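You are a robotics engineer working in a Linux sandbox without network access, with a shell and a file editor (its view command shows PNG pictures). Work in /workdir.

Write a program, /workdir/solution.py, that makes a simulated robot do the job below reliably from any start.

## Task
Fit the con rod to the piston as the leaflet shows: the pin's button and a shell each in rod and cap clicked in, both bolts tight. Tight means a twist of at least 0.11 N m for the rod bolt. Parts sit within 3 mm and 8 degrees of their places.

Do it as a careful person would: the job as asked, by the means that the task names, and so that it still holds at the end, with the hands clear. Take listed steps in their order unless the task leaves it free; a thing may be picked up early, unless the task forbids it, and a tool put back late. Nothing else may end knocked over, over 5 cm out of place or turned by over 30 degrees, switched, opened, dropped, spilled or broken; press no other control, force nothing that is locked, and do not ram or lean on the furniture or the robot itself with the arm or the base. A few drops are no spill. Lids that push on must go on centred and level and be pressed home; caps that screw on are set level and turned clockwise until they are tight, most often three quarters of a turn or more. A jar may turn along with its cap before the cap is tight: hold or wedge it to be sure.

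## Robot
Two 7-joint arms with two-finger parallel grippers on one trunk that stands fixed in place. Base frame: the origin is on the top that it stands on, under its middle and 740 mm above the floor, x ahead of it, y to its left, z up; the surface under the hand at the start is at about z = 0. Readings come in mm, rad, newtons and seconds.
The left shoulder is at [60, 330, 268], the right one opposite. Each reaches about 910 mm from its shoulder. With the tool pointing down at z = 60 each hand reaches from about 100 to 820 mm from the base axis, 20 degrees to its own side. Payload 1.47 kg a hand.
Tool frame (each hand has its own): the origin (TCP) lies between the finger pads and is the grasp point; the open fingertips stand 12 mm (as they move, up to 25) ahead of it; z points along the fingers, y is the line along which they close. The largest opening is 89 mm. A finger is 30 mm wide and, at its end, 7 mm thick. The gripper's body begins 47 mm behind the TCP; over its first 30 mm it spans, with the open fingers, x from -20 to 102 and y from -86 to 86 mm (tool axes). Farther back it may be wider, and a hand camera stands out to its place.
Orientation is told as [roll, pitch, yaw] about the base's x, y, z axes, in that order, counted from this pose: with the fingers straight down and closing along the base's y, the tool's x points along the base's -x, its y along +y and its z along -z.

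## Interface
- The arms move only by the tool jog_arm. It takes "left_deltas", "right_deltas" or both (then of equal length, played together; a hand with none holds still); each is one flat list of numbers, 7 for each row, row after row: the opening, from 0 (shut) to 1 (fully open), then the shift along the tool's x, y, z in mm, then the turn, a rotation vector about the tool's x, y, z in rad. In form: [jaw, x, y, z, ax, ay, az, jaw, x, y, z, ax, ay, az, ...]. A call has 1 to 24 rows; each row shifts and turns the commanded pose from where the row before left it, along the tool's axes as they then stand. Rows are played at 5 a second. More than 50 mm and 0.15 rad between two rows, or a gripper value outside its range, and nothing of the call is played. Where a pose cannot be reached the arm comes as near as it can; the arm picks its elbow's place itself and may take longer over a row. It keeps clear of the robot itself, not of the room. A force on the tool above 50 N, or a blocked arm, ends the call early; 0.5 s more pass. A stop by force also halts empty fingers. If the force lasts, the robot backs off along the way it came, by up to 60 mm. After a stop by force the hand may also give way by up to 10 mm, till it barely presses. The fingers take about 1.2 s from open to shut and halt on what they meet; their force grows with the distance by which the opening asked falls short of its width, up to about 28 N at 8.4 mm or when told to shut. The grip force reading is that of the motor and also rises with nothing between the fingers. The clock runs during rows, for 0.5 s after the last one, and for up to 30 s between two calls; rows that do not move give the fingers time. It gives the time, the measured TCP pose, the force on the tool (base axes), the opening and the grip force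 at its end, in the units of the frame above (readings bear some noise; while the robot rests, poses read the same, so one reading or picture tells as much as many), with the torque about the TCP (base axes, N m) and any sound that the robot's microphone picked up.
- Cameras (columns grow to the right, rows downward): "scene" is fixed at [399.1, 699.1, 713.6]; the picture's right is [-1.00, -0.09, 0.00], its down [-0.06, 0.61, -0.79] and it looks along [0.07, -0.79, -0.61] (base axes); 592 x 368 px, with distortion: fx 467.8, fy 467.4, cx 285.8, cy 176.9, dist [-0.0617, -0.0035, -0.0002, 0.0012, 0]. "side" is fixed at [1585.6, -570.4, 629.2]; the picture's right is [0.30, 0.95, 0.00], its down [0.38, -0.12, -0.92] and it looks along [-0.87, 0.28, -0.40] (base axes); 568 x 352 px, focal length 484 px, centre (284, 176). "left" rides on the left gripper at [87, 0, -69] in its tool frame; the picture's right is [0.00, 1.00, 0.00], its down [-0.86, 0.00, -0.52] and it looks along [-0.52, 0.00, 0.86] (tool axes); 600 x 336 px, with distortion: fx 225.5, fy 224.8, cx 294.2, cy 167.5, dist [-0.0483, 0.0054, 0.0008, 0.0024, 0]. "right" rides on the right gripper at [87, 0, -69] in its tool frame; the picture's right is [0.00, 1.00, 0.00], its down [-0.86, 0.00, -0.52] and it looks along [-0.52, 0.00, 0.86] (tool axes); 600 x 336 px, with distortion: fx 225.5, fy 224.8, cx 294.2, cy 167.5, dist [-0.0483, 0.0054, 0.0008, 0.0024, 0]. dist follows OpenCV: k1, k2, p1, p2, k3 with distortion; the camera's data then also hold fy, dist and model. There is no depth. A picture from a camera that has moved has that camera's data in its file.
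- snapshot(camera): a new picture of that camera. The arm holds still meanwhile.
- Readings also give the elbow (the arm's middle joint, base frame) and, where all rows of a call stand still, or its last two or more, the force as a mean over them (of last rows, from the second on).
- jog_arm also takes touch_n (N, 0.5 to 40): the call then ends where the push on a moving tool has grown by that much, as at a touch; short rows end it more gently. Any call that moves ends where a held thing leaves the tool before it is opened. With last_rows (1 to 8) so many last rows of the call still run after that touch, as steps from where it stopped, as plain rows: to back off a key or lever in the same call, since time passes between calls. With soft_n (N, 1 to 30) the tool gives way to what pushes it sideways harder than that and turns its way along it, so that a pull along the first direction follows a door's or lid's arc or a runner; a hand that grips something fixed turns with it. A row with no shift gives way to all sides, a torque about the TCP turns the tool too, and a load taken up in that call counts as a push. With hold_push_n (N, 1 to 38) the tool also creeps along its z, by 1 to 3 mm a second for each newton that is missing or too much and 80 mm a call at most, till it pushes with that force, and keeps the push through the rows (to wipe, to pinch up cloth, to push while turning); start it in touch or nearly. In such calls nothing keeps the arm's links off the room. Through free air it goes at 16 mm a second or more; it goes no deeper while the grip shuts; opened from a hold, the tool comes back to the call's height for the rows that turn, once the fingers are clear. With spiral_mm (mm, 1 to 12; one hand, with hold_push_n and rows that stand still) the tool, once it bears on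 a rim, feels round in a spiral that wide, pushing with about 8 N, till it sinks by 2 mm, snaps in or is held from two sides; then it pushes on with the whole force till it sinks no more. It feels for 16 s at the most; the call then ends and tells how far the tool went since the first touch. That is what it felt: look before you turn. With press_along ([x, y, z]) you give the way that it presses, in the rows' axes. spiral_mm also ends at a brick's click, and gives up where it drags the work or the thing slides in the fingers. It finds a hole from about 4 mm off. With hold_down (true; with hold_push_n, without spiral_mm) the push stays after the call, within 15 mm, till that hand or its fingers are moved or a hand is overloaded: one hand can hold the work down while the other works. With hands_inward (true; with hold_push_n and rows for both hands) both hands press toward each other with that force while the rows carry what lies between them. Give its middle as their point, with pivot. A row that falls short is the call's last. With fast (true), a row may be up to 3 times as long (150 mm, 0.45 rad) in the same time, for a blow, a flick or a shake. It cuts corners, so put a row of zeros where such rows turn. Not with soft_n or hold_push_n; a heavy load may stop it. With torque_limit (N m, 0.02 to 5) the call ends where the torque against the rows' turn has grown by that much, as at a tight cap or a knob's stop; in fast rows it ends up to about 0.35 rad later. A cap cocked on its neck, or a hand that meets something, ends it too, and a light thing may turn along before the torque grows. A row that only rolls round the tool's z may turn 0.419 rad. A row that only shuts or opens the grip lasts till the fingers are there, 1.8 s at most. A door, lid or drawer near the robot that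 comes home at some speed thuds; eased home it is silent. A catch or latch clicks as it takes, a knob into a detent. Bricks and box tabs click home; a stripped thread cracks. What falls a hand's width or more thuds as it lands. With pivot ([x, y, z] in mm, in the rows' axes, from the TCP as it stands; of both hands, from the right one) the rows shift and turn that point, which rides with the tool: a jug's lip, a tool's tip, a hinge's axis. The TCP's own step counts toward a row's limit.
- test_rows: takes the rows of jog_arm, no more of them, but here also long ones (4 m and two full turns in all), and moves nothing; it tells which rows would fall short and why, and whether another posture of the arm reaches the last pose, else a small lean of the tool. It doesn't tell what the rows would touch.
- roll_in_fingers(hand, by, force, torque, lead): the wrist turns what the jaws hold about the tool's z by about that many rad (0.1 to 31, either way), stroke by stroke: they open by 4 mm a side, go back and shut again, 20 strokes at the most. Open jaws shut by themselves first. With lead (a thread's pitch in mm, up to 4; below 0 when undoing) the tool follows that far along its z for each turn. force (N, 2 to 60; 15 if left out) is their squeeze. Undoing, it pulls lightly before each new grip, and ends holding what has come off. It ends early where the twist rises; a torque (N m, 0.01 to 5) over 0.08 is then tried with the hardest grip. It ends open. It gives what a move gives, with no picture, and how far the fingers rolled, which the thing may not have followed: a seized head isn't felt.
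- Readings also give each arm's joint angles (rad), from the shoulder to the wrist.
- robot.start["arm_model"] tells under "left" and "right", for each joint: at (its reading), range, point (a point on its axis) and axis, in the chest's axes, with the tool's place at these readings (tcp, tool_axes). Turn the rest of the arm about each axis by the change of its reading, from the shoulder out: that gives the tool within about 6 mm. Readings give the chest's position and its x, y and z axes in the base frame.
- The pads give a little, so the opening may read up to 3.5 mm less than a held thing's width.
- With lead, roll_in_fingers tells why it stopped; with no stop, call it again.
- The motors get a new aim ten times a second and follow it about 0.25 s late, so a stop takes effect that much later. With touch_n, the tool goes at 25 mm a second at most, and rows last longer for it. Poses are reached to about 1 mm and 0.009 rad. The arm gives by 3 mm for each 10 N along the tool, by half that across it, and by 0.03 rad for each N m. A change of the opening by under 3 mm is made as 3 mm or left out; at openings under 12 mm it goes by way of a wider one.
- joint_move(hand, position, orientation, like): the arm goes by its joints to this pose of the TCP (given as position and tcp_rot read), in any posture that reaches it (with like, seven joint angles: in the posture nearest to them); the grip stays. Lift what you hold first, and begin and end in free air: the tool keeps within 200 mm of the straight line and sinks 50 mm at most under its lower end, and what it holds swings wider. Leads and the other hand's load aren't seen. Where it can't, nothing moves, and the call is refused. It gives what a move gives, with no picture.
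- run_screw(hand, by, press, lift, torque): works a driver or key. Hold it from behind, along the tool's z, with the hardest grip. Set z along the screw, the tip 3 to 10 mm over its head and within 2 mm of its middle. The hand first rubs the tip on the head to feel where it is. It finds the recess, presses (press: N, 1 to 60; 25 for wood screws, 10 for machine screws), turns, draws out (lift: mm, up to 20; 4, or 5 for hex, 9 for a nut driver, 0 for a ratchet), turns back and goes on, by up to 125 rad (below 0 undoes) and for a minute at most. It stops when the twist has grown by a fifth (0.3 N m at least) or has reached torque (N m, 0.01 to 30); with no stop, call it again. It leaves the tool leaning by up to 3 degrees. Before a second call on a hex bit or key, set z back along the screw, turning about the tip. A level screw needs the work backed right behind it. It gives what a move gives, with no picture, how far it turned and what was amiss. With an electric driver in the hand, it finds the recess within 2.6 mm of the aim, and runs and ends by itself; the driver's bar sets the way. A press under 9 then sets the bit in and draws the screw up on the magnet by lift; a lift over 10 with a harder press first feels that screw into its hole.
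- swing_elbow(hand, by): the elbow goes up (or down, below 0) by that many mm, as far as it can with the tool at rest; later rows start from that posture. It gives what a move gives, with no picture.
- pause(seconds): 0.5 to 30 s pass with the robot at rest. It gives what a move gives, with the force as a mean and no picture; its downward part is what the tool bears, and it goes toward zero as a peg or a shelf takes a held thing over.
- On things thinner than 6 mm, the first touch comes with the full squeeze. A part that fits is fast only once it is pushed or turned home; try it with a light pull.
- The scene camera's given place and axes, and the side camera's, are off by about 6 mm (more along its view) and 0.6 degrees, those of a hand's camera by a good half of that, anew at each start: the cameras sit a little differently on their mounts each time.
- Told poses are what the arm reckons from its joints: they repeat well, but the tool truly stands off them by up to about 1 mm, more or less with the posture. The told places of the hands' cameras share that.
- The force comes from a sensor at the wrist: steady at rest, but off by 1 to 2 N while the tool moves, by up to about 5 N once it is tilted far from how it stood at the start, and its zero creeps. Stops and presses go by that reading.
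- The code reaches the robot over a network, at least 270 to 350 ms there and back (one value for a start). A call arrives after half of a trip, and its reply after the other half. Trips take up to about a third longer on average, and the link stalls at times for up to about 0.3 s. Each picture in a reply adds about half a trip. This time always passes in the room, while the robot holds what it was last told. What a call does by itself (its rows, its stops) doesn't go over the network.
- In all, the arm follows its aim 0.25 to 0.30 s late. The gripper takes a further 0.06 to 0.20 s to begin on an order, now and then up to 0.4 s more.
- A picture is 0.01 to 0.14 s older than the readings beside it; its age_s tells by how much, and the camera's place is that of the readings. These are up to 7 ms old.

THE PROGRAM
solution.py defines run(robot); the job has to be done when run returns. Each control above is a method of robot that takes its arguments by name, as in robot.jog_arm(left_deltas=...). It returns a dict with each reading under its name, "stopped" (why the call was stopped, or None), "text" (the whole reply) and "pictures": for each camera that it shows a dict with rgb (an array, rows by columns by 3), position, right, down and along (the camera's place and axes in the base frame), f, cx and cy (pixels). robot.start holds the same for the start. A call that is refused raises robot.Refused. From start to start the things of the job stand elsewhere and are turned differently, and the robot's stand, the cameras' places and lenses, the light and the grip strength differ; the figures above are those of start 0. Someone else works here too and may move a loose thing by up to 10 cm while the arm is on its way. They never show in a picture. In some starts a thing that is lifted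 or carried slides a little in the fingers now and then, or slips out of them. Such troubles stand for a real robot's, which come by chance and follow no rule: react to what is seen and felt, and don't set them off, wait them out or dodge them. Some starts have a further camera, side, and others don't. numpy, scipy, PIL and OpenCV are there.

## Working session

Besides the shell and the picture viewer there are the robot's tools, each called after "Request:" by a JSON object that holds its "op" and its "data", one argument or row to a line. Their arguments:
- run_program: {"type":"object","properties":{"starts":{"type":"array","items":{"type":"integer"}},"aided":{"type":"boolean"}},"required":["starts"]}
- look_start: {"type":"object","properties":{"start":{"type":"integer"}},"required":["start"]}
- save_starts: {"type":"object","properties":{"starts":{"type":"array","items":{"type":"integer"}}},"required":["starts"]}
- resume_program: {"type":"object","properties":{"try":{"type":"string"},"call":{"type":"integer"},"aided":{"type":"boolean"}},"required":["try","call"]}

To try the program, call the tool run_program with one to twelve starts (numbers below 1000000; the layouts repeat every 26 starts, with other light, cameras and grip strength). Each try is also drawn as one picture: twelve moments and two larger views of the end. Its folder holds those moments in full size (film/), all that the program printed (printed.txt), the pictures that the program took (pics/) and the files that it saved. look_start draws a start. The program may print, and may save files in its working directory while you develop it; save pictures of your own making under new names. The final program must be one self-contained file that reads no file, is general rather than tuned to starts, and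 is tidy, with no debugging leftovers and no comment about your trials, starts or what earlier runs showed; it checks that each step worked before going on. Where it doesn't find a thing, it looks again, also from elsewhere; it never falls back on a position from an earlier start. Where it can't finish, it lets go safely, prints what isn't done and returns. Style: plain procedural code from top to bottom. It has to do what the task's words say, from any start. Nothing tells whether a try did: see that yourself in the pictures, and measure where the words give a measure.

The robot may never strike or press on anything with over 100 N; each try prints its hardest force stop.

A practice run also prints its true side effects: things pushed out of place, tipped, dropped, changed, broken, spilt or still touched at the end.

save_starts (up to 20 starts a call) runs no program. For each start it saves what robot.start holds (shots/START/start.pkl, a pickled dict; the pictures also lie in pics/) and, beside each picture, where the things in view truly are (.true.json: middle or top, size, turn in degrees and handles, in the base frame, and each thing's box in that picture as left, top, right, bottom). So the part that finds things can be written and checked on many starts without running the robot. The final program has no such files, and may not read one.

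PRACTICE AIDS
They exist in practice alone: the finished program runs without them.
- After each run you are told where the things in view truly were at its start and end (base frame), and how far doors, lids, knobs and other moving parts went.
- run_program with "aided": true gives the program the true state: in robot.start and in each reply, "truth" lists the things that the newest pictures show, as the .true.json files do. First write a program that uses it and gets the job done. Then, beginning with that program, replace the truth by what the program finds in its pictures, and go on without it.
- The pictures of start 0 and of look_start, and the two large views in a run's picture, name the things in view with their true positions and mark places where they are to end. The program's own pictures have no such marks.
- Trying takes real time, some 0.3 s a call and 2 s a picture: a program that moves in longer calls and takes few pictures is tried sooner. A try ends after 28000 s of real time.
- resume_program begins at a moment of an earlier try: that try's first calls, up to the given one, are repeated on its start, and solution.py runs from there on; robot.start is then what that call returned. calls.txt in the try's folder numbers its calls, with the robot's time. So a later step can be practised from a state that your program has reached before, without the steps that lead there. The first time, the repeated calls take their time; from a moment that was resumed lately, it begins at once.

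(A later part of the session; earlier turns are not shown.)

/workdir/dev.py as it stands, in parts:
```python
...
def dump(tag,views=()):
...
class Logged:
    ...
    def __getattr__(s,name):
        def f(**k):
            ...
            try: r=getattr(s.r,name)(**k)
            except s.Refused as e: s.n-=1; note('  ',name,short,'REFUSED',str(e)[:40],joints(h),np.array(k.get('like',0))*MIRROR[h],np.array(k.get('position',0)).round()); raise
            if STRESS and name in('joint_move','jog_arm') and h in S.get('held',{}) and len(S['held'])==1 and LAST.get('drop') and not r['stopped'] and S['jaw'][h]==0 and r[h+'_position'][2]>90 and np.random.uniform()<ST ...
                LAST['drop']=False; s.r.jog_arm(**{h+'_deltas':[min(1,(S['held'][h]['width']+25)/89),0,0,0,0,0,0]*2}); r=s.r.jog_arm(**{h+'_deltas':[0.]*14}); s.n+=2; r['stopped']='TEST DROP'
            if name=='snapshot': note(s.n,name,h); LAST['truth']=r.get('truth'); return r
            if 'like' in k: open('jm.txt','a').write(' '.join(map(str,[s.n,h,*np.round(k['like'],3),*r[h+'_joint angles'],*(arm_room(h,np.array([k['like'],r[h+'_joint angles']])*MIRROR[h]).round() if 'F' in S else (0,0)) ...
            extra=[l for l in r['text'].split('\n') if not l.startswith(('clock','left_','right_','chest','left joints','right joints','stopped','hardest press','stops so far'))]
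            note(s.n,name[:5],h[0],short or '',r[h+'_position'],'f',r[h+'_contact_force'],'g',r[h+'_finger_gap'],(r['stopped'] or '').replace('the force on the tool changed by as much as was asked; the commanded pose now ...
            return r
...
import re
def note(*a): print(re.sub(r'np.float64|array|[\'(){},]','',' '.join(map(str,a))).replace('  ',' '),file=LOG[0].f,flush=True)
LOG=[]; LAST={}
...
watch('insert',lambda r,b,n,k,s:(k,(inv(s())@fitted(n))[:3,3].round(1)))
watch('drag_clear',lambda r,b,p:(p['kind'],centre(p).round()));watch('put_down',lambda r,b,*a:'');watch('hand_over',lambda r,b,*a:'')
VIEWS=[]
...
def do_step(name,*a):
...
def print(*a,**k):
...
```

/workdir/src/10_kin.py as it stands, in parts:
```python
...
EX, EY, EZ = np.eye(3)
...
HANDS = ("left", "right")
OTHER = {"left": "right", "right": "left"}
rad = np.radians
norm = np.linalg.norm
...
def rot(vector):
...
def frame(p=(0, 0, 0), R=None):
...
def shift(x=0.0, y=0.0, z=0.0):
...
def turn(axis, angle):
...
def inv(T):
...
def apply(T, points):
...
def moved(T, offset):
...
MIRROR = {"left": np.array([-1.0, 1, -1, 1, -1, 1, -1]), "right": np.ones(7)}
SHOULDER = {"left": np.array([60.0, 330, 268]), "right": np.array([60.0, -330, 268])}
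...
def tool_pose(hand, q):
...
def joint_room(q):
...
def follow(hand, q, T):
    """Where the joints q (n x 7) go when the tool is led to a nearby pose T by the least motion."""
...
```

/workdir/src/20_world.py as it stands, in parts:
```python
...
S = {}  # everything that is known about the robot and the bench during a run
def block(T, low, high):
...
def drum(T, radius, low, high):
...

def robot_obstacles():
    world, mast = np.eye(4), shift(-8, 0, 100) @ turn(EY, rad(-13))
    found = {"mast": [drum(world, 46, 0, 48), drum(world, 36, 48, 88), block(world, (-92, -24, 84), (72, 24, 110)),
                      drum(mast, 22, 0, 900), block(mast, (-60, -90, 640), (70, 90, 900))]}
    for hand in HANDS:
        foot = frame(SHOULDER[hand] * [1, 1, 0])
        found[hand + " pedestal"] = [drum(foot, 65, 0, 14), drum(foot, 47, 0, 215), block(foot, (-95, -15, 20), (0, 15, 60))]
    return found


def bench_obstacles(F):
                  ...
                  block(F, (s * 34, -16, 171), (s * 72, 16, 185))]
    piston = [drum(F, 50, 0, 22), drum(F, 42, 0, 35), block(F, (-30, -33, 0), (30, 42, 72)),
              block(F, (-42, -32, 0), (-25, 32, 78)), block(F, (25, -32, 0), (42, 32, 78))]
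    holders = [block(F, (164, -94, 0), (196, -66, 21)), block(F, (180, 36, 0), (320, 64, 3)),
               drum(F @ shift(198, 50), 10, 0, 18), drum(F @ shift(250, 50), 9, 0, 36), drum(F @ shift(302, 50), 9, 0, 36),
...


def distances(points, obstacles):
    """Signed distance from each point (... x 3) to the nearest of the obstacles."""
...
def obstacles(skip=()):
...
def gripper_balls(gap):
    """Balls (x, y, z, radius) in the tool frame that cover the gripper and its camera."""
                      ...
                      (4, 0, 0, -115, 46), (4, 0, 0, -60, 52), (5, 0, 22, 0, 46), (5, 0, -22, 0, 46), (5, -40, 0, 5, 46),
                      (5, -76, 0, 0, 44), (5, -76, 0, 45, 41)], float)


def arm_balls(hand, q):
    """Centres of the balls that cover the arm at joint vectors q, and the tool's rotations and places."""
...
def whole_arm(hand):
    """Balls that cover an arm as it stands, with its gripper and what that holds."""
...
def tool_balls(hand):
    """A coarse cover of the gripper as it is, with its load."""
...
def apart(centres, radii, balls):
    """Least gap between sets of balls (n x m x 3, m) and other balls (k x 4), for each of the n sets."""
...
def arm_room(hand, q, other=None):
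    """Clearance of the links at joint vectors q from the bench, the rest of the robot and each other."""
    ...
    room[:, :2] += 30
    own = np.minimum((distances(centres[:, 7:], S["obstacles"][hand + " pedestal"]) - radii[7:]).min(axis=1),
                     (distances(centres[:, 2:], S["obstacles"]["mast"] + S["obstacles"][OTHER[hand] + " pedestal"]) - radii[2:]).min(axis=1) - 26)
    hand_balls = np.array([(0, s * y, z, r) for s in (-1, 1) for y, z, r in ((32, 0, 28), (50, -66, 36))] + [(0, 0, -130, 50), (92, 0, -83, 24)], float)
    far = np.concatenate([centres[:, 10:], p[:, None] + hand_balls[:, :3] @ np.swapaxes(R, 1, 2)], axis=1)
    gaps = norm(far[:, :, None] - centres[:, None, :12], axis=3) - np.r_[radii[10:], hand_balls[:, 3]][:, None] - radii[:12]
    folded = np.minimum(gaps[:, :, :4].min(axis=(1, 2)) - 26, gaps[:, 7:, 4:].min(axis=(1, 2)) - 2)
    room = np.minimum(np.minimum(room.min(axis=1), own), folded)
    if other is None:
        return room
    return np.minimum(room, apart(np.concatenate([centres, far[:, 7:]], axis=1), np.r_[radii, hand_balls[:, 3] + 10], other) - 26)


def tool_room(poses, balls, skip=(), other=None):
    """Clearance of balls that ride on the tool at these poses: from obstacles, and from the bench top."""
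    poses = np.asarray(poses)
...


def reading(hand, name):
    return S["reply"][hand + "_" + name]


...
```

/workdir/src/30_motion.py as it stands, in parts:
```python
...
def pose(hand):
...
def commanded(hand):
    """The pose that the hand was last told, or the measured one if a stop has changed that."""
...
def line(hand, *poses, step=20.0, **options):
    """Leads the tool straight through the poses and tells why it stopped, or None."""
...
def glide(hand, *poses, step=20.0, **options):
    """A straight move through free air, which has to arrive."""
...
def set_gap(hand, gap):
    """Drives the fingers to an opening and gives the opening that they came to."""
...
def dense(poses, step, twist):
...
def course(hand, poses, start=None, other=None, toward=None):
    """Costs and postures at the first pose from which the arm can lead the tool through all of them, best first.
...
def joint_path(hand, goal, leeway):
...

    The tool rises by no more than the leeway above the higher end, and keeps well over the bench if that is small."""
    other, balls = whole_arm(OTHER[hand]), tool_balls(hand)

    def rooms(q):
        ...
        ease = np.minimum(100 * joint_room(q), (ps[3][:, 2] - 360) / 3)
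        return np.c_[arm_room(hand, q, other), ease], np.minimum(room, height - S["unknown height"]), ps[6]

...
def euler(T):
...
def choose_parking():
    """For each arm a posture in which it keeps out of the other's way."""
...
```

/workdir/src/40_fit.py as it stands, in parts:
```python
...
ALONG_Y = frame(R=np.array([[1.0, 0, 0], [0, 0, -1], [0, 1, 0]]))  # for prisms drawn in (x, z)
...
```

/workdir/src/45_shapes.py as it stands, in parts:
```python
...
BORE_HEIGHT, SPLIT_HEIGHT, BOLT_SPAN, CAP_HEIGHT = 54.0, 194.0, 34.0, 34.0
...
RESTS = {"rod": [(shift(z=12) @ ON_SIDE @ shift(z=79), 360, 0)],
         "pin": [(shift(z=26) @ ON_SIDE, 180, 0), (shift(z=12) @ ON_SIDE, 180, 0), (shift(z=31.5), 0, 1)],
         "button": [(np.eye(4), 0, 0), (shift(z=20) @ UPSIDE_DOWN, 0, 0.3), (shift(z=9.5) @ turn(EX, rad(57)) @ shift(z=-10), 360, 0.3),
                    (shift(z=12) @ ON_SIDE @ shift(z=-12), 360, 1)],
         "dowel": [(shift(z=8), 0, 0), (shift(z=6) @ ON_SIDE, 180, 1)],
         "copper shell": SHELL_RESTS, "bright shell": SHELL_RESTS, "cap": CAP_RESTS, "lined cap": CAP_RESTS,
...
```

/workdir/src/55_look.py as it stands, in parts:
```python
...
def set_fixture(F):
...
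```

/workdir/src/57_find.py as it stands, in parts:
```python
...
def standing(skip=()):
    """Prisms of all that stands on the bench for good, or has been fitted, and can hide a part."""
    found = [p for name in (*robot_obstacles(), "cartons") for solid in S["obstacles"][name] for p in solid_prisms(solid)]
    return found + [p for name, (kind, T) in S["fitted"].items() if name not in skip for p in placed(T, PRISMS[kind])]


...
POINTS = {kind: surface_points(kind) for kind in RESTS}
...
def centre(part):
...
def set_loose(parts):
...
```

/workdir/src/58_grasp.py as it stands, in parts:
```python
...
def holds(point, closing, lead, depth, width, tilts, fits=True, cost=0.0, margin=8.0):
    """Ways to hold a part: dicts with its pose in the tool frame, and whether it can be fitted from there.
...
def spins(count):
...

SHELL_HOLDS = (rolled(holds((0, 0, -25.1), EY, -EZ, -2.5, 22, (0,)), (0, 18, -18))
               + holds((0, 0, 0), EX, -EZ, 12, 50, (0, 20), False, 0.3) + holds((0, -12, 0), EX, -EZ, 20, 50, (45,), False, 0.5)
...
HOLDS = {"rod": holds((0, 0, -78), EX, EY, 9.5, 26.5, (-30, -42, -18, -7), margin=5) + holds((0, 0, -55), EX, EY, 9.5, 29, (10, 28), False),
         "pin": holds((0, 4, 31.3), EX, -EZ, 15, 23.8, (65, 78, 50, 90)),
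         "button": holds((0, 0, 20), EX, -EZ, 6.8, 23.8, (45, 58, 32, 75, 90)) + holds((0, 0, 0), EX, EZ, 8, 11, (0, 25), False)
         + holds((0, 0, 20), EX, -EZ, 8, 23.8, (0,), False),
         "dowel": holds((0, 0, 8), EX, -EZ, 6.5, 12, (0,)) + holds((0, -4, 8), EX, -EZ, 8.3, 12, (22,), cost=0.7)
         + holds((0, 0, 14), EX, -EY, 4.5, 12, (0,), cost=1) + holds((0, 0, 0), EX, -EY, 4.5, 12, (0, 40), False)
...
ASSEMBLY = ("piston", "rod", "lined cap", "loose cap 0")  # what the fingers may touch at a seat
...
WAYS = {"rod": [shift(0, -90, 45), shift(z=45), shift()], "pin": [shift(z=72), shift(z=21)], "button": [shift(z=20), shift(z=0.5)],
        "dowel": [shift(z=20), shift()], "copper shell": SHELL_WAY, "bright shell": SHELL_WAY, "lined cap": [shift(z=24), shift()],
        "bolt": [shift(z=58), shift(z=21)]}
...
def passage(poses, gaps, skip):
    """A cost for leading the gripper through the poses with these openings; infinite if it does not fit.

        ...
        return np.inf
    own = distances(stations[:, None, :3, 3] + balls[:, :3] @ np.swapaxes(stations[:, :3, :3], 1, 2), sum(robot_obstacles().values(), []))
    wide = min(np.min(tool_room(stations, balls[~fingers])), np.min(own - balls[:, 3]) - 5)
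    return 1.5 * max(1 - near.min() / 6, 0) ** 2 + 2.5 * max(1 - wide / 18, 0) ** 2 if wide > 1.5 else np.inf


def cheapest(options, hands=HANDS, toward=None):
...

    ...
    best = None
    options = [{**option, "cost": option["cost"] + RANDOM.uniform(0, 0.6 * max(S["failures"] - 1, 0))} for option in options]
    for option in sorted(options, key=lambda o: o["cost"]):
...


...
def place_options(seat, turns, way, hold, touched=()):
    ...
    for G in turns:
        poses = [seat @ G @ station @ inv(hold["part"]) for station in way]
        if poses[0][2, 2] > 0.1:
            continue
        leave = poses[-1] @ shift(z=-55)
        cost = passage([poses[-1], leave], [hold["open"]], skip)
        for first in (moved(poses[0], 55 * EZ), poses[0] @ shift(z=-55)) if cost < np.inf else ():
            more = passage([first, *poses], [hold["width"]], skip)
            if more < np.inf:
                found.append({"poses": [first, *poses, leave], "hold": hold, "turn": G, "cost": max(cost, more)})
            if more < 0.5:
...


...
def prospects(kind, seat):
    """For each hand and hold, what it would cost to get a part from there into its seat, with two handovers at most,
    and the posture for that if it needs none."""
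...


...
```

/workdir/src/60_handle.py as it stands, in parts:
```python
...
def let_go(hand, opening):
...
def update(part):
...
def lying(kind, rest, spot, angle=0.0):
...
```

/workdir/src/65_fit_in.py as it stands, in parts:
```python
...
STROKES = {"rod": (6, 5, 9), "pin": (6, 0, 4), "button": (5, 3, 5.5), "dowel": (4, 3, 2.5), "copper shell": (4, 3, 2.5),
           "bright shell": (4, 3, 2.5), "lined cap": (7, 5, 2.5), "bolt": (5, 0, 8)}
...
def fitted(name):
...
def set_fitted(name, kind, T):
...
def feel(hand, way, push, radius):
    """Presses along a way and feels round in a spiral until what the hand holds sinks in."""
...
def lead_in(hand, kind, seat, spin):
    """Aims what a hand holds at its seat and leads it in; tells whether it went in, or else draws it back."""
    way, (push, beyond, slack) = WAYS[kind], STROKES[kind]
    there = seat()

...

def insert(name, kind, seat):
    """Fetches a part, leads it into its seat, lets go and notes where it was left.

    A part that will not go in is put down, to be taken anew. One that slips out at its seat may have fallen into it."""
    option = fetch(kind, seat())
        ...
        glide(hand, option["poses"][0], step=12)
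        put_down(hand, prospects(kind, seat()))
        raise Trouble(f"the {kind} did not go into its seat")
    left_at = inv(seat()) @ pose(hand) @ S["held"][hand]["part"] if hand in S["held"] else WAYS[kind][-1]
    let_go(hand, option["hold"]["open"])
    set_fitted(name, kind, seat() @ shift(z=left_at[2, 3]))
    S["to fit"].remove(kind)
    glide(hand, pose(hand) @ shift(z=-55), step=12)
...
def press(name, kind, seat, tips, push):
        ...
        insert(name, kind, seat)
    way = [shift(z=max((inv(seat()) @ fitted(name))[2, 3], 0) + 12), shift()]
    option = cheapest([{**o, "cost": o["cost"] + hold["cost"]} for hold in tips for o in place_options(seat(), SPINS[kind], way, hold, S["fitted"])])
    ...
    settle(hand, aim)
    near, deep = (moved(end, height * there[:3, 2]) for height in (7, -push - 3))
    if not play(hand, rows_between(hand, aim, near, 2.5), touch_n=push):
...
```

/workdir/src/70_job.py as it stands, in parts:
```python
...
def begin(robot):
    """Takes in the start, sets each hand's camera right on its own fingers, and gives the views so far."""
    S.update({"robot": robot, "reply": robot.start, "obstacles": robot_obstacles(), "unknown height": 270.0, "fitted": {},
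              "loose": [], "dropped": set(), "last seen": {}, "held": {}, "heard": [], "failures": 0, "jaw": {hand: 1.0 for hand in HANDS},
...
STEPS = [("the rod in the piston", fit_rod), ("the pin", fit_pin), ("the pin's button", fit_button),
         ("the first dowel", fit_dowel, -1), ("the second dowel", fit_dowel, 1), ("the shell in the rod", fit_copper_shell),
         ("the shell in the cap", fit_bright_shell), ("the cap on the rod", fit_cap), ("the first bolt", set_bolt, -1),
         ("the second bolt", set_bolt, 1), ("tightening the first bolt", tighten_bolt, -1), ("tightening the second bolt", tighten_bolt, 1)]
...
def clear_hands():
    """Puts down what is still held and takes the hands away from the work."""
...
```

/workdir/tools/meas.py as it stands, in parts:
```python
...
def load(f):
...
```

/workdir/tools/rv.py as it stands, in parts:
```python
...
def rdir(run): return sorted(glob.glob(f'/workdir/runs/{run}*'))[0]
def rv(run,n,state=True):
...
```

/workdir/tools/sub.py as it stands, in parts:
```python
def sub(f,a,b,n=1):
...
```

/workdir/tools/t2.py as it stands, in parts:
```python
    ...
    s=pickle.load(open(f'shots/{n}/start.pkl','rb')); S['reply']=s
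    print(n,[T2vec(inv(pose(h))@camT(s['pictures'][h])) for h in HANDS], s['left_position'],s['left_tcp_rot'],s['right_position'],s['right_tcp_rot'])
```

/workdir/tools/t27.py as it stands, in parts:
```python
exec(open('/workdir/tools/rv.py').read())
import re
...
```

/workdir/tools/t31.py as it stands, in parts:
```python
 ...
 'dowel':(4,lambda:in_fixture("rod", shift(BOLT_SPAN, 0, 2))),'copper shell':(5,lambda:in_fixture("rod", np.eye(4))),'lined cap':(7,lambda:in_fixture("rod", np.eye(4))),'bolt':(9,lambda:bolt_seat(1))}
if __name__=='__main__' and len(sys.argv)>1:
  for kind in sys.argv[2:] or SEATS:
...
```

```bash
cd /workdir && cp -r src src_bak_033 && cat tools/sub.py && python3 - <<'E'
exec(open('tools/sub.py').read())
f='src/20_world.py'
sub(f,'''def robot_obstacles():
    world, mast = np.eye(4), shift(-8, 0, 100) @ turn(EY, rad(-13))
    found = {"mast": [drum(world, 46, 0, 48), drum(world, 36, 48, 88), block(world, (-92, -24, 84), (72, 24, 110)),
                      drum(mast, 22, 0, 900), block(mast, (-60, -90, 640), (70, 90, 900))]}
    for hand in HANDS:
        foot = frame(SHOULDER[hand] * [1, 1, 0])
        found[hand + " pedestal"] = [drum(foot, 65, 0, 14), drum(foot, 47, 0, 215), block(foot, (-95, -15, 20), (0, 15, 60))]
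    return found
''','''BASE, MAST = np.eye(4), shift(-8, 0, 100) @ turn(EY, rad(-13))
FEET = {hand: frame(SHOULDER[hand] * [1, 1, 0]) for hand in HANDS}
ROBOT = {"mast": [drum(BASE, 46, 0, 48), drum(BASE, 36, 48, 88), block(BASE, (-92, -24, 84), (72, 24, 110)),
                  drum(MAST, 22, 0, 900), block(MAST, (-60, -90, 640), (70, 90, 900))],
         **{hand + " pedestal": [drum(foot, 65, 0, 14), drum(foot, 47, 0, 215), block(foot, (-95, -15, 20), (0, 15, 60))]
            for hand, foot in FEET.items()}}
# The room round its fixed parts that the robot does not let its arms enter.
KEEP_OUT = [block(BASE, (-60, -56, 0), (56, 56, 66)), drum(MAST, 42, 0, 900), block(MAST, (-85, -115, 615), (95, 115, 900))]
KEEP_OUT += [drum(foot, *size) for foot in FEET.values() for size in ((79, 0, 95), (71, 95, 215))]
''')
sub(f,'''    piston = [drum(F, 50, 0, 22), drum(F, 42, 0, 35), block(F, (-30, -33, 0), (30, 42, 72)),
              block(F, (-42, -32, 0), (-25, 32, 78)), block(F, (25, -32, 0), (42, 32, 78))]
''','''    posts += [drum(F, 50, 0, 22), drum(F, 42, 0, 34), block(F, (-42, -32, 0), (-25, 32, 78)), block(F, (25, -32, 0), (42, 32, 78))]
    piston = [block(F, (-30, -33, 0), (30, 42, 72))]
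''')
sub(f,'''    own = np.minimum((distances(centres[:, 7:], S["obstacles"][hand + " pedestal"]) - radii[7:]).min(axis=1),
                     (distances(centres[:, 2:], S["obstacles"]["mast"] + S["obstacles"][OTHER[hand] + " pedestal"]) - radii[2:]).min(axis=1) - 26)
    hand_balls = np.array([(0, s * y, z, r) for s in (-1, 1) for y, z, r in ((32, 0, 28), (50, -66, 36))] + [(0, 0, -130, 50), (92, 0, -83, 24)], float)
    far = np.concatenate([centres[:, 10:], p[:, None] + hand_balls[:, :3] @ np.swapaxes(R, 1, 2)], axis=1)
    gaps = norm(far[:, :, None] - centres[:, None, :12], axis=3) - np.r_[radii[10:], hand_balls[:, 3]][:, None] - radii[:12]
    folded = np.minimum(gaps[:, :, :4].min(axis=(1, 2)) - 26, gaps[:, 7:, 4:].min(axis=(1, 2)) - 2)
    room = np.minimum(np.minimum(room.min(axis=1), own), folded)
    if other is None:
        return room
    return np.minimum(room, apart(np.concatenate([centres, far[:, 7:]], axis=1), np.r_[radii, hand_balls[:, 3] + 10], other) - 26)
''','''    allowed = (distances(centres[:, 3:], KEEP_OUT) - radii[3:]).min(axis=1)
    far = np.concatenate([centres[:, 10:], p[:, None] + HAND_BALLS[:, :3] @ np.swapaxes(R, 1, 2)], axis=1)
    gaps = norm(far[:, :, None] - centres[:, None, :12], axis=3) - np.r_[radii[10:], HAND_BALLS[:, 3]][:, None] - radii[:12]
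    folded = np.minimum(gaps[:, :, :4].min(axis=(1, 2)) - 14, gaps[:, 7:, 4:].min(axis=(1, 2)) - 8)
    room = np.minimum(np.minimum(room.min(axis=1), allowed), folded)
    if other is None:
        return room
    return np.minimum(room, apart(np.concatenate([centres, far[:, 7:]], axis=1), np.r_[radii, HAND_BALLS[:, 3]], other) - 16)
''')
sub(f,'''(5, -76, 0, 0, 44), (5, -76, 0, 45, 41)], float)
''','''(5, -76, 0, 0, 44), (5, -76, 0, 45, 41)], float)
HAND_BALLS = np.array([(0, s * y, z, r) for s in (-1, 1) for y, z, r in ((22, 0, 24), (32, -60, 33), (20, -110, 39))]
                      + [(0, 0, -160, 41), (-42, 0, -102, 24), (92, 0, -83, 24)], float)
''')
sub(f,'''    """Clearance of balls that ride on the tool at these poses: from obstacles, and from the bench top."""''','''    """Clearance of balls that ride on the tool at these poses: from obstacles, and from the bench top."""''')
sub('src/57_find.py','''for name in (*robot_obstacles(), "cartons")''','''for name in (*ROBOT, "cartons")''')
sub('src/70_job.py','''"obstacles": robot_obstacles(),''','''"obstacles": dict(ROBOT),''')
f='src/58_grasp.py'
sub(f,'''    own = distances(stations[:, None, :3, 3] + balls[:, :3] @ np.swapaxes(stations[:, :3, :3], 1, 2), sum(robot_obstacles().values(), []))
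    wide = min(np.min(tool_room(stations, balls[~fingers])), np.min(own - balls[:, 3]) - 5)
''','''    wide = min(np.min(tool_room(stations, balls[~fingers])), allowed_room(stations, balls).min() + 1.5)
''')
sub('src/20_world.py','''def reading(hand, name):''','''def allowed_room(poses, balls):
    """Clearance of balls that ride on the tool at these poses from the room that the robot keeps them out of."""
    return (distances(poses[:, None, :3, 3] + balls[:, :3] @ np.swapaxes(poses[:, :3, :3], 1, 2), KEEP_OUT) - balls[:, 3]).min(axis=1)


def reading(hand, name):''')
sub('src/30_motion.py','''        return np.c_[arm_room(hand, q, other), ease], np''','''        return np.c_[arm_room(hand, q, other), ease, allowed_room(poses, gripper) + 10], np''')
sub('src/30_motion.py','''    other, balls = whole_arm(OTHER[hand]), tool_balls(hand)
''','''    other, balls, gripper = whole_arm(OTHER[hand]), tool_balls(hand), gripper_balls(reading(hand, "finger_gap"))[::2]
''')
E
grep -n "robot_obstacles" src/*.py dev.py
```

```text
def sub(f,a,b,n=1):
    f='/workdir/'+(f if '/' in f or f=='dev.py' else 'src/'+f); s=open(f).read(); assert s.count(a)==n,(f,a[:80],s.count(a)); open(f,'w').write(s.replace(a,b))
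```

```bash
cd /workdir && python3 - <<'E'
exec(open('tools/sub.py').read())
sub('src/30_motion.py','''allowed_room(poses, gripper) + 10]''','''allowed_room(poses, balls) + 12]''')
sub('src/30_motion.py','''    other, balls, gripper = whole_arm(OTHER[hand]), tool_balls(hand), gripper_balls(reading(hand, "finger_gap"))[::2]
''','''    other, balls = whole_arm(OTHER[hand]), tool_balls(hand)
''')
f='src/58_grasp.py'
sub(f,'''SHELL_HOLDS = (''','''def with_way(found, aim, end):
    """The same holds with a way of their own into the seat, from one height over it to another."""
    return [{**hold, "way": [shift(z=aim), shift(z=end)]} for hold in found]


# Where there is little room before the piston, the pin is held further forward and let go before it is far in.
PIN_HOLDS = [hold for depth, aim, tilts, cost in ((15, 72, (65, 78, 50, 90), 0), (30, 69, (65, 78, 90), 2.5), (42, 68, (65, 78), 5))
             for hold in with_way(holds((0, 4, 31.3), EX, -EZ, depth, 23.8, tilts, cost=cost), aim, depth + 6)]
BUTTON_HOLDS = (holds((0, 0, 20), EX, -EZ, 6.8, 23.8, (45, 58, 32, 75, 90)) + with_way(holds((0, 0, 20), EX, -EZ, 6.8, 23.8, (66, 78), cost=2), 15.5, 0.5)
                + holds((0, 0, 0), EX, EZ, 8, 11, (0, 25), False) + holds((0, 0, 20), EX, -EZ, 8, 23.8, (0,), False))
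SHELL_HOLDS = (''')
sub(f,'''         "pin": holds((0, 4, 31.3), EX, -EZ, 15, 23.8, (65, 78, 50, 90)),
         "button": holds((0, 0, 20), EX, -EZ, 6.8, 23.8, (45, 58, 32, 75, 90)) + holds((0, 0, 0), EX, EZ, 8, 11, (0, 25), False)
         + holds((0, 0, 20), EX, -EZ, 8, 23.8, (0,), False),
''','''         "pin": PIN_HOLDS, "button": BUTTON_HOLDS,
''')
sub(f,'''        poses = [seat @ G @ station @ inv(hold["part"]) for station in way]
        if poses[0][2, 2] > 0.1:
            continue
        leave = poses[-1] @ shift(z=-55)
        cost = passage([poses[-1], leave], [hold["open"]], skip)
''','''        poses = [seat @ G @ station @ inv(hold["part"]) for station in hold.get("way", way)]
        if poses[0][2, 2] > 0.1:
            continue
        leave = poses[-1] @ shift(z=-55)
        for opening in (hold["open"], min(hold["open"], hold["width"] + 7)):
            cost = passage([*poses[-2:], leave], [opening], skip)
            if cost < 0.5:
                break
''')
sub(f,'''"hold": hold, "turn": G, "cost": max(cost, more)})''','''"hold": hold, "open": opening, "turn": G, "cost": max(cost, more)})''')
f='src/65_fit_in.py'
sub(f,'''    way, (push, beyond, slack) = WAYS[kind], STROKES[kind]
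''','''    way, (push, beyond, slack) = S["held"][hand].get("way", WAYS[kind]), STROKES[kind]
''')
sub(f,'''def insert(name, kind, seat):''','''def feed(hand, option, axis, short):
    """Feeds a pin that stands far out further in, with new grips further back along it, and tells how far short it then is."""
    aim, end = (station[2, 3] for station in option["hold"]["way"])
    front = moved(commanded(hand), (end - short) * axis)
    for _ in range(4 if end > 25 else 0):
        stroke = min(aim - end - 1, short - 14)
        if stroke < 3:
            break
        glide(hand, moved(front, stroke * axis), step=6)
        if set_gap(hand, 0) < 15:
            set_gap(hand, option["open"])
            break
        if line(hand, front, step=3, touch_n=8):
            feel(hand, -axis, 8, 2.5)
        short -= stroke - (pose(hand)[:3, 3] - front[:3, 3]) @ axis
        set_gap(hand, option["open"])
    return short


def insert(name, kind, seat):''')
sub(f,'''    left_at = inv(seat()) @ pose(hand) @ S["held"][hand]["part"] if hand in S["held"] else WAYS[kind][-1]
    let_go(hand, option["hold"]["open"])
    set_fitted(name, kind, seat() @ shift(z=left_at[2, 3]))
''','''    held = hand in S["held"]
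    short = (inv(seat()) @ pose(hand) @ S["held"][hand]["part"] if held else option["hold"].get("way", WAYS[kind])[-1])[2, 3]
    let_go(hand, option["open"])
    if kind == "pin" and held:
        short = feed(hand, option, seat()[:3, 2], short)
    set_fitted(name, kind, seat() @ shift(z=short))
''')
sub(f,'''[2, 3], 0) + 12), shift()]''','''[2, 3], 0) + 8), shift()]''')
sub(f,'''for height in (7, -push - 3))''','''for height in (6, -push - 3))''')
E
cat > tools/dry.py <<'E'
# dry.py RUN [seed] [drop chance]: the whole job with a kinematic stand-in for the robot and perfect perception
exec(open('/workdir/tools/rv.py').read())
import traceback
class Fake:
    class Refused(Exception): pass
    def __init__(s,reply):
        s.q={h:np.array(reply[h+'_joint angles'])*MIRROR[h] for h in HANDS}; s.gap={h:reply[h+'_finger_gap'] for h in HANDS}; s.n=0; s.width=None; s.low=[]; s.drop=0
    def reply(s,stopped=None,extra=''):
        r=dict(stopped=stopped,text=extra); s.n+=1
        for h in HANDS:
            T=tool_pose(h,s.q[h]); r.update({h+'_position':T[:3,3].tolist(),h+'_tcp_rot':euler(T),h+'_joint angles':(s.q[h]*MIRROR[h]).tolist(),h+'_finger_gap':s.gap[h],h+'_contact_force':[0,0,0]})
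        return r
    def pause(s,**k): return s.reply()
    def joint_move(s,hand,position,orientation,like):
        s.q[hand]=np.array(like)*MIRROR[hand]
        if hand in S['held'] and len(S['held'])==1 and RNG.uniform()<s.drop and S.get('may drop'):
            S['may drop']=False; s.gap[hand]=0; kind=S['held'][hand]['kind']; WORLD.append(scatter(kind,np.array(position),60)); out('DROP',kind,WORLD[-1]['rest'],apply(inv(S['F']),centre(WORLD[-1])).round())
        return s.reply()
    def roll_in_fingers(s,**k): return s.reply('the twist rose to the torque')
    def jog_arm(s,left_deltas=None,right_deltas=None,**k):
        h='left' if left_deltas else 'right'; rows=np.reshape(left_deltas or right_deltas,(-1,7)); T=tool_pose(h,s.q[h])
        for r in rows:
            if r[0]==0:
                if s.gap[h]>0 and h not in S['held']: s.gap[h]=s.width or 0
            else: s.gap[h]=r[0]*89
            N=T@frame(r[1:4],rot(r[4:]))
            if FLOOR and k.get('touch_n') and (N[:3,3]-FLOOR[0])@FLOOR[1]<0:
                N=moved(N,-((N[:3,3]-FLOOR[0])@FLOOR[1])*FLOOR[1]); s.q[h]=follow(h,s.q[h][None],N)[0][0]; return s.reply('touch','heard: snap')
            T=N; q,ok=follow(h,s.q[h][None],T)
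            if not ok[0] or joint_room(q[0])<0 or allowed_room(T[None],gripper_balls(s.gap[h]))[0]<-4: out('JOG SHORT',h,ok,joint_room(q[0]).round(2),T[:3,3].round()); return s.reply()
            s.q[h]=q[0]
        return s.reply(None,'heard: snap')
FLOOR=[]; WORLD=[]
def out(*a): print(' ',*a,flush=True)
def scatter(kind,spot,spread):
    for k in range(1000):
        rests=[i for i,(T,_,_) in enumerate(RESTS[kind]) if apply(T,POINTS[kind])[:,2].min()<3]
        p=lying(kind,RNG.choice(rests),spot+RNG.normal(size=3)*spread,RNG.uniform(0,7)); pts=apply(p['T'],POINTS[kind][:200])
        if distances(pts,obstacles()).min()>2 and apply(inv(S['F']),pts)[:,1].min()>-250: return p
def look(hand): return dict(tool=pose(hand),hand=hand)
def examine(hand): return look(hand)
def review(views,near=None,radius=0):
    if WORLD: set_loose(S['loose']+WORLD[:]); WORLD.clear()
read_bench=lambda v:v
identify=judge=lambda views,part:part
refresh=lambda v:np.eye(4)
fit=lambda views,m,T,*a,**k:(T,1.0)
def wrap(name,before,after=None):
    f=globals()[name]
    def g(*a,**k):
        before(*a,**k)
        try: return f(*a,**k)
        finally:
            if after: after()
    globals()[name]=g
def setw(w): S['robot'].width=w
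def num(hold): return [i for k in HOLDS for i,h in enumerate(HOLDS[k]) if np.allclose(h['part'],hold.get('meant',hold['part'])) and h['fits']==hold['fits'] and h['cost']==hold['cost']][:1]
wrap('take',lambda p,o:(setw(o['hold']['width']),V and out('take',p['kind'],o['hand'],num(o['hold']),round(o['cost'],1))),lambda:setw(None))
wrap('hand_over',lambda g,hold,r:(setw(hold['width']),out('handover',S['held'][g]['kind'],num(hold))),lambda:setw(None))
wrap('feed',lambda h,o,*a:(setw(23.8),o['hold']['way'][1][2,3]>25 and out('feed',num(o['hold']),round(o['cost'],1))),lambda:setw(None))
wrap('put_down',lambda h,*a:out('put down',S['held'][h]['kind']))
def _drag(p): out('drag',p['kind'],p['rest'],apply(inv(S['F']),centre(p)).round()); DRAG[:]=[p]
DRAG=[]
wrap('drag_clear',_drag,lambda:WORLD.append(scatter(DRAG[0]['kind'],centre(DRAG[0]),70)))
_settle=settle
def settle(hand,T,point=(0,0,0)):
    fr=sys._getframe(1); L=fr.f_locals
    if fr.f_code.co_name=='press': FLOOR[:]=[L['end'][:3,3],L['there'][:3,2]]; V and out('press',L['kind'],hand,round(L['option']['cost'],1),T[:3,2].round(1))
    if fr.f_code.co_name=='lead_in': FLOOR[:]=[L['tool_at'](L['way'][-1])[:3,3],L['there'][:3,2]]; V and out('place',L['kind'],hand,T[:3,2].round(1))
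wrap('press',lambda *a:0,lambda:FLOOR.clear()); wrap('lead_in',lambda *a:0,lambda:FLOOR.clear())
TIMES=[]
_jp=joint_path
def joint_path(*a):
    t=time.time(); r=_jp(*a); TIMES.append((time.time()-t,r is not None)); return r
def dry(run,seed=0,drop=0,first=0,last=99,verbose=False):
    global RNG,V; RNG=np.random.default_rng(seed); V=verbose; t=time.time(); TIMES.clear(); WORLD.clear()
    d=pickle.load(open(f'{rdir(run)}/step0.pkl','rb')); S.clear(); S.update(d['S']); S['robot']=Fake(d['reply']); S['reply']=S['robot'].reply(); S['robot'].drop=drop
    S['failures']=0; S['aim']={h:pose(h) for h in HANDS}; S['obstacles'].update(ROBOT); set_fixture(S['F']); choose_parking()
    for k in set(S['to fit']):
        for _ in range(S['to fit'].count(k)-sum(p['kind']==k for p in S['loose'])): set_loose(S['loose']+[scatter(k,np.array([350,0,0]),120)])
    set_loose(S['loose']); print('==',run,seed,S['F'][:2,3].round(),flush=True)
    try:
        for step in STEPS[:last]:
            S['may drop']=True; do_step(*step)
        clear_hands(); print('  OK',end='')
    except (Trouble,Hopeless) as e: print('  FAILED',step[0],e,end=''); pickle.dump({k:v for k,v in S.items() if k!='robot'},open(f'/tmp/fail_{run}.pkl','wb'))
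    print(' %.0fs calls %d paths %d failed %d in %.0fs'%(time.time()-t,S['robot'].n,len(TIMES),sum(not ok for _,ok in TIMES),sum(a for a,_ in TIMES)),flush=True)
if __name__=='__main__' and len(sys.argv)>1:
    for run in sys.argv[1].split(','): dry(run,int(os.environ.get('SEED',0)),float(os.environ.get('DROP',0)),last=int(os.environ.get('LAST',99)),verbose=bool(os.environ.get('V')))
E
cat tools/lib.py; export OMP_NUM_THREADS=1 OPENBLAS_NUM_THREADS=1; (V=1 timeout 500 python3 tools/dry.py 031_start5 > /tmp/a.txt 2>&1 & V=1 timeout 500 python3 tools/dry.py 033_start11 > /tmp/b.txt 2>&1; wait); tail -n 45 /tmp/a.txt /tmp/b.txt | cut -c1-150
```

```text
import pickle,json,sys,os,glob,time
for f in sorted(glob.glob('/workdir/src/[1-5]*.py')): exec(compile(open(f).read(),f,'exec'))
np.set_printoptions(precision=2,suppress=True,linewidth=170)
def camT(p): return frame(p['position'],Rotation.from_matrix(np.stack([p['right'],p['down'],p['along']],1)).as_matrix())
def ld(pat):
    f=glob.glob(pat if pat.startswith(('/','runs')) else 'runs/%s_*/s%s*.pkl'%tuple(pat.split(':')))[0]
    d=pickle.load(open(f,'rb')); d['name']=f; return d
def draw(view,items,scale=3,g=0.7,crop=None,pad=25):
    im=(255*(view['rgb'][:,:,::-1]/255.).clip(0,1)**g).astype(np.uint8)
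    px=[seen_edges(view,m,T,c)[1] for m,T,c in items]
    if crop is None:
        a=np.concatenate(px) if px and sum(map(len,px)) else np.array([[0,0],[600,336]]); crop=[*np.maximum(a.min(0)-pad,0).astype(int),*(a.max(0)+pad).astype(int)]
    im=cv2.resize(im[crop[1]:crop[3],crop[0]:crop[2]],None,fx=scale,fy=scale,interpolation=cv2.INTER_CUBIC)
    for k,p in enumerate(px):
        for x,y in (p-crop[:2]+0.5)*scale: cv2.circle(im,(int(x),int(y)),0 if scale<3 else 1,[(0,0,255),(0,255,255),(255,0,255),(255,255,0)][k%4],-1)
    return im
def label(im,t): cv2.putText(im,t,(2,12),0,0.42,(0,0,0),3); cv2.putText(im,t,(2,12),0,0.42,(0,255,255),1); return im
def sheet(ims,out,width=1900):
    rows=[[]]
    for i in ims:
        if rows[-1] and sum(j.shape[1]+3 for j in rows[-1])+i.shape[1]>width: rows.append([])
        rows[-1].append(i)
    def hcat(ims):
        h=max(i.shape[0] for i in ims); return np.hstack([np.pad(i,((0,h-i.shape[0]),(0,3),(0,0))) for i in ims])
    rows=[hcat(r) for r in rows]; w=max(r.shape[1] for r in rows)
    cv2.imwrite(out,np.vstack([np.pad(r,((0,3),(0,w-r.shape[1]),(0,0))) for r in rows]))
def vec2T(x): return frame(x[:3],rot(np.array(x[3:6])))
def T2vec(T): return np.r_[T[:3,3],np.degrees(rotvec(T[:3,:3]))]
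F0=frame([382.3,-183.8,0],rot(EZ*rad(135)))
from scipy.spatial import cKDTree
from scipy.optimize import least_squares
NOM=frame([86.9,0,-69.2],rot(rad([-24.4,-24.4,87.6])))
def adjust(P,sig,obs,rounds=(3,2.5,2,1.5),quiet=False):
    """P: dict of numbers; sig: prior sigma of the free ones; obs: list of (view, f) with f(P)->(camera, model, T, cover)"""
    names=list(sig); x0=np.array([P[n] for n in names],float); sg=np.array([sig[n] for n in names]); x=x0.copy()
    for reach in rounds:
        cur={**P,**dict(zip(names,x))}; Js=[];rs=[];ws=[]
        for v,f in obs:
            used=set()
            class Spy(dict):
                def __getitem__(s,k): used.add(k); return dict.__getitem__(s,k)
            C,m,T,cov=f(Spy(cur)); v['camera']=C; pts,px,n=seen_edges(v,m,T,cov)
            if len(pts)<5: continue
            off,cl=edge_offsets(v,px,n,reach); J=np.zeros((len(px),len(names)))
            loc=apply(inv(T),pts); i0=cKDTree(m['edges'][:,0]).query(loc)[1]; tang=m['edges'][i0,1]
            key=np.c_[loc,0.7*(m['edges'][i0,2]+m['edges'][i0,3])]
            for j,nm in enumerate(names):
                if nm not in used: continue
                e=min(0.05,sg[j]*0.1); C2,m2,T2,_=f({**cur,nm:cur[nm]+e}); v['camera']=C2
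                if m2 is m: l2=loc
                else:
                    dd,i=cKDTree(np.c_[m2['edges'][:,0],0.7*(m2['edges'][:,2]+m2['edges'][:,3])]).query(key); dl=m2['edges'][i,0]-loc; dl-=np.sum(dl*tang,1)[:,None]*tang
                    dl[norm(dl,axis=1)>4*e]=0; l2=loc+dl
                J[:,j]=np.sum((project(v,apply(T2,l2))-px)*n,1)/e
            v['camera']=C; Js.append(J); rs.append(off); ws.append(cl*min(1,150/len(cl)))
        J=np.concatenate(Js)*sg; r=np.concatenate(rs); w0=np.concatenate(ws); st=np.zeros(len(x))
        for _ in range(5):
            w=w0/(1+((r-J@st)/(0.3*reach))**2); H=J.T@(J*w[:,None])+np.eye(len(x)); st=np.linalg.solve(H,J.T@(w*r)-(x-x0)/sg)
        x=x+st*sg
    sd=np.sqrt(np.diag(np.linalg.inv(H)))*sg
    if not quiet: print('  '.join(f'{n}={a:.2f}±{b:.2f}' for n,a,b in zip(names,x,sd) if not n.startswith('_')), 'rms',np.sqrt(np.sum(w*r*r)/w.sum()).round(2))
    return {**P,**dict(zip(names,x))}
_cache={}
def cached(fn,*a,spacing=1.5):
    k=(fn.__name__,)+tuple(a)
    if k not in _cache:
        if len(_cache)>400: _cache.clear()
        _cache[k]=shape(fn(*a),spacing)
    return _cache[k]
def six(P,k): return frame([P[k+str(i)] for i in range(3)],rot(rad([P[k+str(i)] for i in range(3,6)])))
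def add6(P,sig,k,st,sr,val=(0,)*6):
    for i,s in enumerate(list(np.broadcast_to(st,3))+list(np.broadcast_to(sr,3))):
        P[k+str(i)]=val[i]
        if s>0: sig[k+str(i)]=s
def mountP(P,k): D=six(P,k); return frame(NOM[:3,3]+D[:3,3],D[:3,:3]@NOM[:3,:3])
import re
def load_dump(path):
    d=pickle.load(open(path,'rb')); S.clear(); S.update(d['S']); S['reply']=d['reply']
    def fat(v): return {**v,**read_picture(dict(rgb=v['rgb'],f=v['focal'][0],fy=v['focal'][1],cx=v['centre'][0],cy=v['centre'][1],dist=v['dist']),v['camera'])}
    return [fat(v) for v in d['views']]
KIND={'con rod':'rod','gudgeon pin':'pin','rod cap':'cap','ring dowel':'dowel','pin button':'button','copper bearing shell':'copper shell','bright bearing shell':'bright shell','rod bolt':'bolt','leaflet':'leaflet','slipper piston':'piston','parts carton':'carton'}
def truth(s):
    T={}
    for k in range(s%26,40,26):
      for f in glob.glob(f'/workdir/shots/{k}/pics/*.true.json'):
        for t in json.load(open(f))['things']: T[(t['name'],tuple(t['centre']))]={**t,'kind':KIND[t['name']]}
    return list(T.values())
def true_F(s):
    p=[t for t in truth(s) if t['kind']=='piston'][0]; return frame([*p['centre'][:2],0],rot(EZ*rad(p['yaw'])))
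==> /tmp/a.txt <==
== 031_start5 0 [ 382. -184.]
  take rod right [2] 5.3
  place rod right [-0.5 -0.5 -0.7]
  press rod right 0.1 [ 0.  0. -1.]
  take pin right [1] 1.0
  place pin right [-0.3 -0.3 -0.9]
  press pin right 0.5 [-0.1 -0.9 -0.4]
  take button right [3] 1.0
  place button right [-0.1 -0.7 -0.7]
  press button right 0.4 [-0.3 -0.7 -0.6]
  take dowel right [0] 0.7
  place dowel right [ 0.  0. -1.]
  press dowel right 0.0 [ 0.  0. -1.]
  take dowel right [0] 0.3
  place dowel right [ 0.  0. -1.]
  press dowel right 0.0 [ 0.  0. -1.]
  take copper shell right [1] 2.1
  place copper shell right [ 0. -0. -1.]
  press copper shell right 0.0 [ 0.  0. -1.]
  take bright shell right [1] 0.9
  place bright shell right [ 0. -0. -1.]
  press bright shell right 0.4 [ 0.  0. -1.]
  take lined cap right [6] 5.0
  handover lined cap [0]
  place lined cap left [-0. -0. -1.]
  press lined cap right 0.1 [ 0.  0. -1.]
  take bolt right [1] 1.4
  place bolt right [ 0.2 -0.8 -0.6]
  press bolt right 0.1 [ 0.  0. -1.]
  take bolt left [1] 1.7
  place bolt left [ 0.8 -0.2 -0.6]
  press bolt right 0.1 [ 0.  0. -1.]
  press bolt right 0.0 [ 0.  0. -1.]
  press bolt right 0.0 [ 0.  0. -1.]
  OK 26s calls 332 paths 41 failed 0 in 4s

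==> /tmp/b.txt <==
== 033_start11 0 [ 210. -250.]
  take rod right [3] 4.7
  place rod right [-0.7 -0.  -0.7]
  press rod right 1.0 [ 0.  0. -1.]
  drag pin 0 [179. -80.  26.]
the pin: the pin lay where no hand could take it; trying again
  drag pin 2 [ 223. -169.   31.]
the pin: the pin lay where no hand could take it; trying again
  drag pin 2 [ 255. -233.   31.]
the pin: the pin lay where no hand could take it; trying again
  drag pin 2 [ 161. -127.   31.]
the pin: the pin lay where no hand could take it; trying again
  drag pin 1 [ 245. -102.   12.]
the pin: the pin lay where no hand could take it; trying again
  drag pin 2 [ 218. -193.   31.]
the pin: the pin lay where no hand could take it; trying again
  drag pin 2 [ 372. -148.   31.]
the pin: the pin lay where no hand could take it; trying again
  drag pin 2 [415. -78.  31.]
the pin: the pin lay where no hand could take it; trying again
  drag pin 2 [412. -13.  31.]
the pin: the pin lay where no hand could take it; trying again
  drag pin 2 [438. -57.  31.]
the pin: the pin lay where no hand could take it; trying again
  drag pin 2 [328. -77.  31.]
the pin: the pin lay where no hand could take it; trying again
  drag pin 1 [317.  -5.  12.]
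the pin: the pin lay where no hand could take it; trying again
  FAILED the pin it failed too often 42s calls 163 paths 25 failed 0 in 1s
```

```bash
cd /workdir && cat > tools/t45.py <<'E'
exec(open('tools/dry.py').read().split("if __name__")[0])
def setup(run):
    global RNG,V; RNG=np.random.default_rng(0); V=0
    d=pickle.load(open(f'{rdir(run)}/step0.pkl','rb')); S.clear(); S.update(d['S']); S['robot']=Fake(d['reply']); S['reply']=S['robot'].reply()
    S['failures']=0; S['aim']={h:pose(h) for h in HANDS}; S['obstacles'].update(ROBOT); set_fixture(S['F']); choose_parking()
    set_loose([p for p in S['loose'] if p['kind'] not in('rod','pin')]); set_fitted('rod','rod',S['F']@shift(z=SPLIT_HEIGHT))
def rooms(poses,gaps):
    st=np.array(dense(poses,12,.1)); b=np.concatenate([gripper_balls(g) for g in gaps]); f=b[:,3]<5
    n,l=tool_room(st,b[f],ASSEMBLY); return n.min(),np.min(tool_room(st,b[~f])),allowed_room(st,b).min()
if __name__=='__main__':
  for run in sys.argv[1].split(','):
    setup(run); seat=fitted('piston')@shift(z=BORE_HEIGHT)@ALONG_Y; print('==',run)
    for depth in (15,25,34,42,48):
        res=[]
        for tilt in (35,50,58,65,72,78,84,90,100):
            for side,hold in enumerate(holds((0,4,31.3),EX,-EZ,depth,23.8,(tilt,))):
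                for G in spins(36):
                    poses=[seat@G@shift(z=z)@inv(hold['part']) for z in (68,depth+6)]
                    if poses[0][2,2]>0.15: continue
                    r=rooms(poses,[31])
                    if min(r)<-3: continue
                    c=[course(h,poses)[0] for h in HANDS]
                    z=S['F'][:3,:3].T@poses[0][:3,2]
                    res.append((min(r[0]+2,r[1],r[2]+1.5),'t%d s%d a%d'%(tilt,side,np.degrees(np.arctan2(z[0],-z[2]))),np.round(r).astype(int).tolist(),[round(x[0],1) if len(x) else '-' for x in c]))
        ok=sorted([r for r in res if r[3]!=['-','-']],key=lambda r:-r[0]); print(depth,len(res),len(ok),'  '.join('%s %s %s'%r[1:] for r in ok[:4]).replace('np.float64','').replace(', ',',').replace("'",''))
E
export OMP_NUM_THREADS=1 OPENBLAS_NUM_THREADS=1; (python3 tools/t45.py 033_start11,033_start15,033_start21 > /tmp/a.txt 2>&1 & python3 tools/t45.py 033_start23,033_start19 > /tmp/b.txt 2>&1; wait); cat /tmp/a.txt /tmp/b.txt | cut -c1-220
```

```text
== 033_start11
15 3 3 t90 s0 a69 [-2,2,-1] [-,(1.5)]  t90 s1 a69 [-2,2,-1] [-,(1.6)]  t100 s1 a69 [-2,-1,3] [(1.0),(0.2)]
25 21 8 t90 s1 a59 [-1,5,2] [(1.9),(0.2)]  t84 s0 a60 [-1,2,0] [(2.1),(0.3)]  t84 s1 a60 [-1,7,0] [(2.2),(0.4)]  t90 s0 a69 [-2,2,4] [(2.9),(0.9)]
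34 50 21 t78 s1 a50 [1,4,3] [(1.1),(0.3)]  t72 s1 a50 [1,15,2] [(1.9),(1.2)]  t72 s1 a40 [2,13,1] [(1.1),(1.0)]  t65 s1 a40 [2,23,0] [(1.2),(1.3)]
42 52 29 t72 s1 a40 [2,13,7] [(1.1),(1.0)]  t65 s1 a40 [2,23,6] [(1.1),(1.2)]  t72 s1 a30 [5,13,1] [(1.8),(1.3)]  t78 s1 a50 [1,4,8] [(1.0),(0.3)]
48 55 32 t72 s1 a30 [5,13,4] [(2.0),(1.2)]  t72 s1 a40 [2,13,11] [(1.1),(1.0)]  t65 s1 a40 [2,23,8] [(1.1),(1.2)]  t58 s1 a40 [2,25,1] [(1.1),(1.4)]
== 033_start15
15 0 0 
25 0 0 
34 4 0 
42 12 0 
48 20 0 
== 033_start21
15 3 3 t90 s0 a-69 [-2,2,-2] [(1.7),-]  t90 s1 a-69 [-2,2,-2] [(1.7),-]  t100 s1 a-70 [-2,-1,2] [(0.2),(1.0)]
25 19 8 t90 s1 a-59 [-1,5,1] [(0.2),(1.9)]  t84 s0 a-59 [-1,2,-1] [(0.4),(2.0)]  t84 s1 a-59 [-1,7,-1] [(0.4),(2.1)]  t90 s0 a-69 [-2,2,4] [(1.1),(3.4)]
34 50 21 t78 s1 a-49 [1,5,2] [(0.4),(1.0)]  t72 s1 a-49 [1,16,1] [(1.2),(1.9)]  t72 s1 a-39 [2,14,0] [(1.0),(1.0)]  t78 s1 a-39 [3,1,1] [(0.9),(1.0)]
42 52 27 t72 s1 a-39 [2,14,6] [(1.0),(1.0)]  t65 s1 a-39 [2,23,6] [(1.2),(1.1)]  t78 s1 a-49 [1,5,8] [(0.3),(1.0)]  t72 s1 a-49 [1,16,7] [(0.9),(1.5)]
48 54 31 t72 s1 a-29 [5,14,3] [(1.2),(2.0)]  t72 s1 a-39 [2,14,11] [(1.0),(1.0)]  t65 s1 a-39 [2,23,8] [(1.2),(1.0)]  t78 s1 a-49 [1,5,12] [(0.3),(1.0)]
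== 033_start23
15 0 0 
25 0 0 
34 0 0 
42 0 0 
48 0 0 
== 033_start19
15 56 22 t72 s1 a-30 [5,13,17] [-,(2.5)]  t65 s1 a-30 [5,10,9] [-,(3.0)]  t72 s1 a-20 [8,6,7] [(0.8),(1.1)]  t72 s1 a-40 [2,13,26] [-,(3.8)]
25 57 23 t72 s1 a-20 [8,8,7] [(0.8),(1.1)]  t72 s1 a-30 [5,13,17] [-,(2.2)]  t65 s1 a-30 [5,10,9] [-,(2.8)]  t72 s1 a-40 [2,13,26] [-,(3.8)]
34 59 24 t72 s1 a-20 [8,12,9] [(0.8),(1.1)]  t72 s1 a-30 [5,13,19] [-,(1.9)]  t65 s1 a-30 [5,12,10] [-,(2.2)]  t72 s1 a-40 [2,13,27] [-,(3.8)]
42 67 30 t72 s1 a-20 [8,13,12] [(0.8),(1.1)]  t72 s1 a-30 [5,13,21] [-,(1.8)]  t65 s1 a-30 [5,15,12] [-,(2.0)]  t65 s1 a-20 [8,7,5] [(0.7),(1.1)]
48 70 33 t72 s1 a-20 [8,13,14] [(0.8),(1.1)]  t65 s1 a-20 [8,10,7] [(0.7),(1.1)]  t72 s1 a-30 [5,13,23] [-,(1.8)]  t65 s1 a-30 [5,16,14] [-,(1.8)]
```

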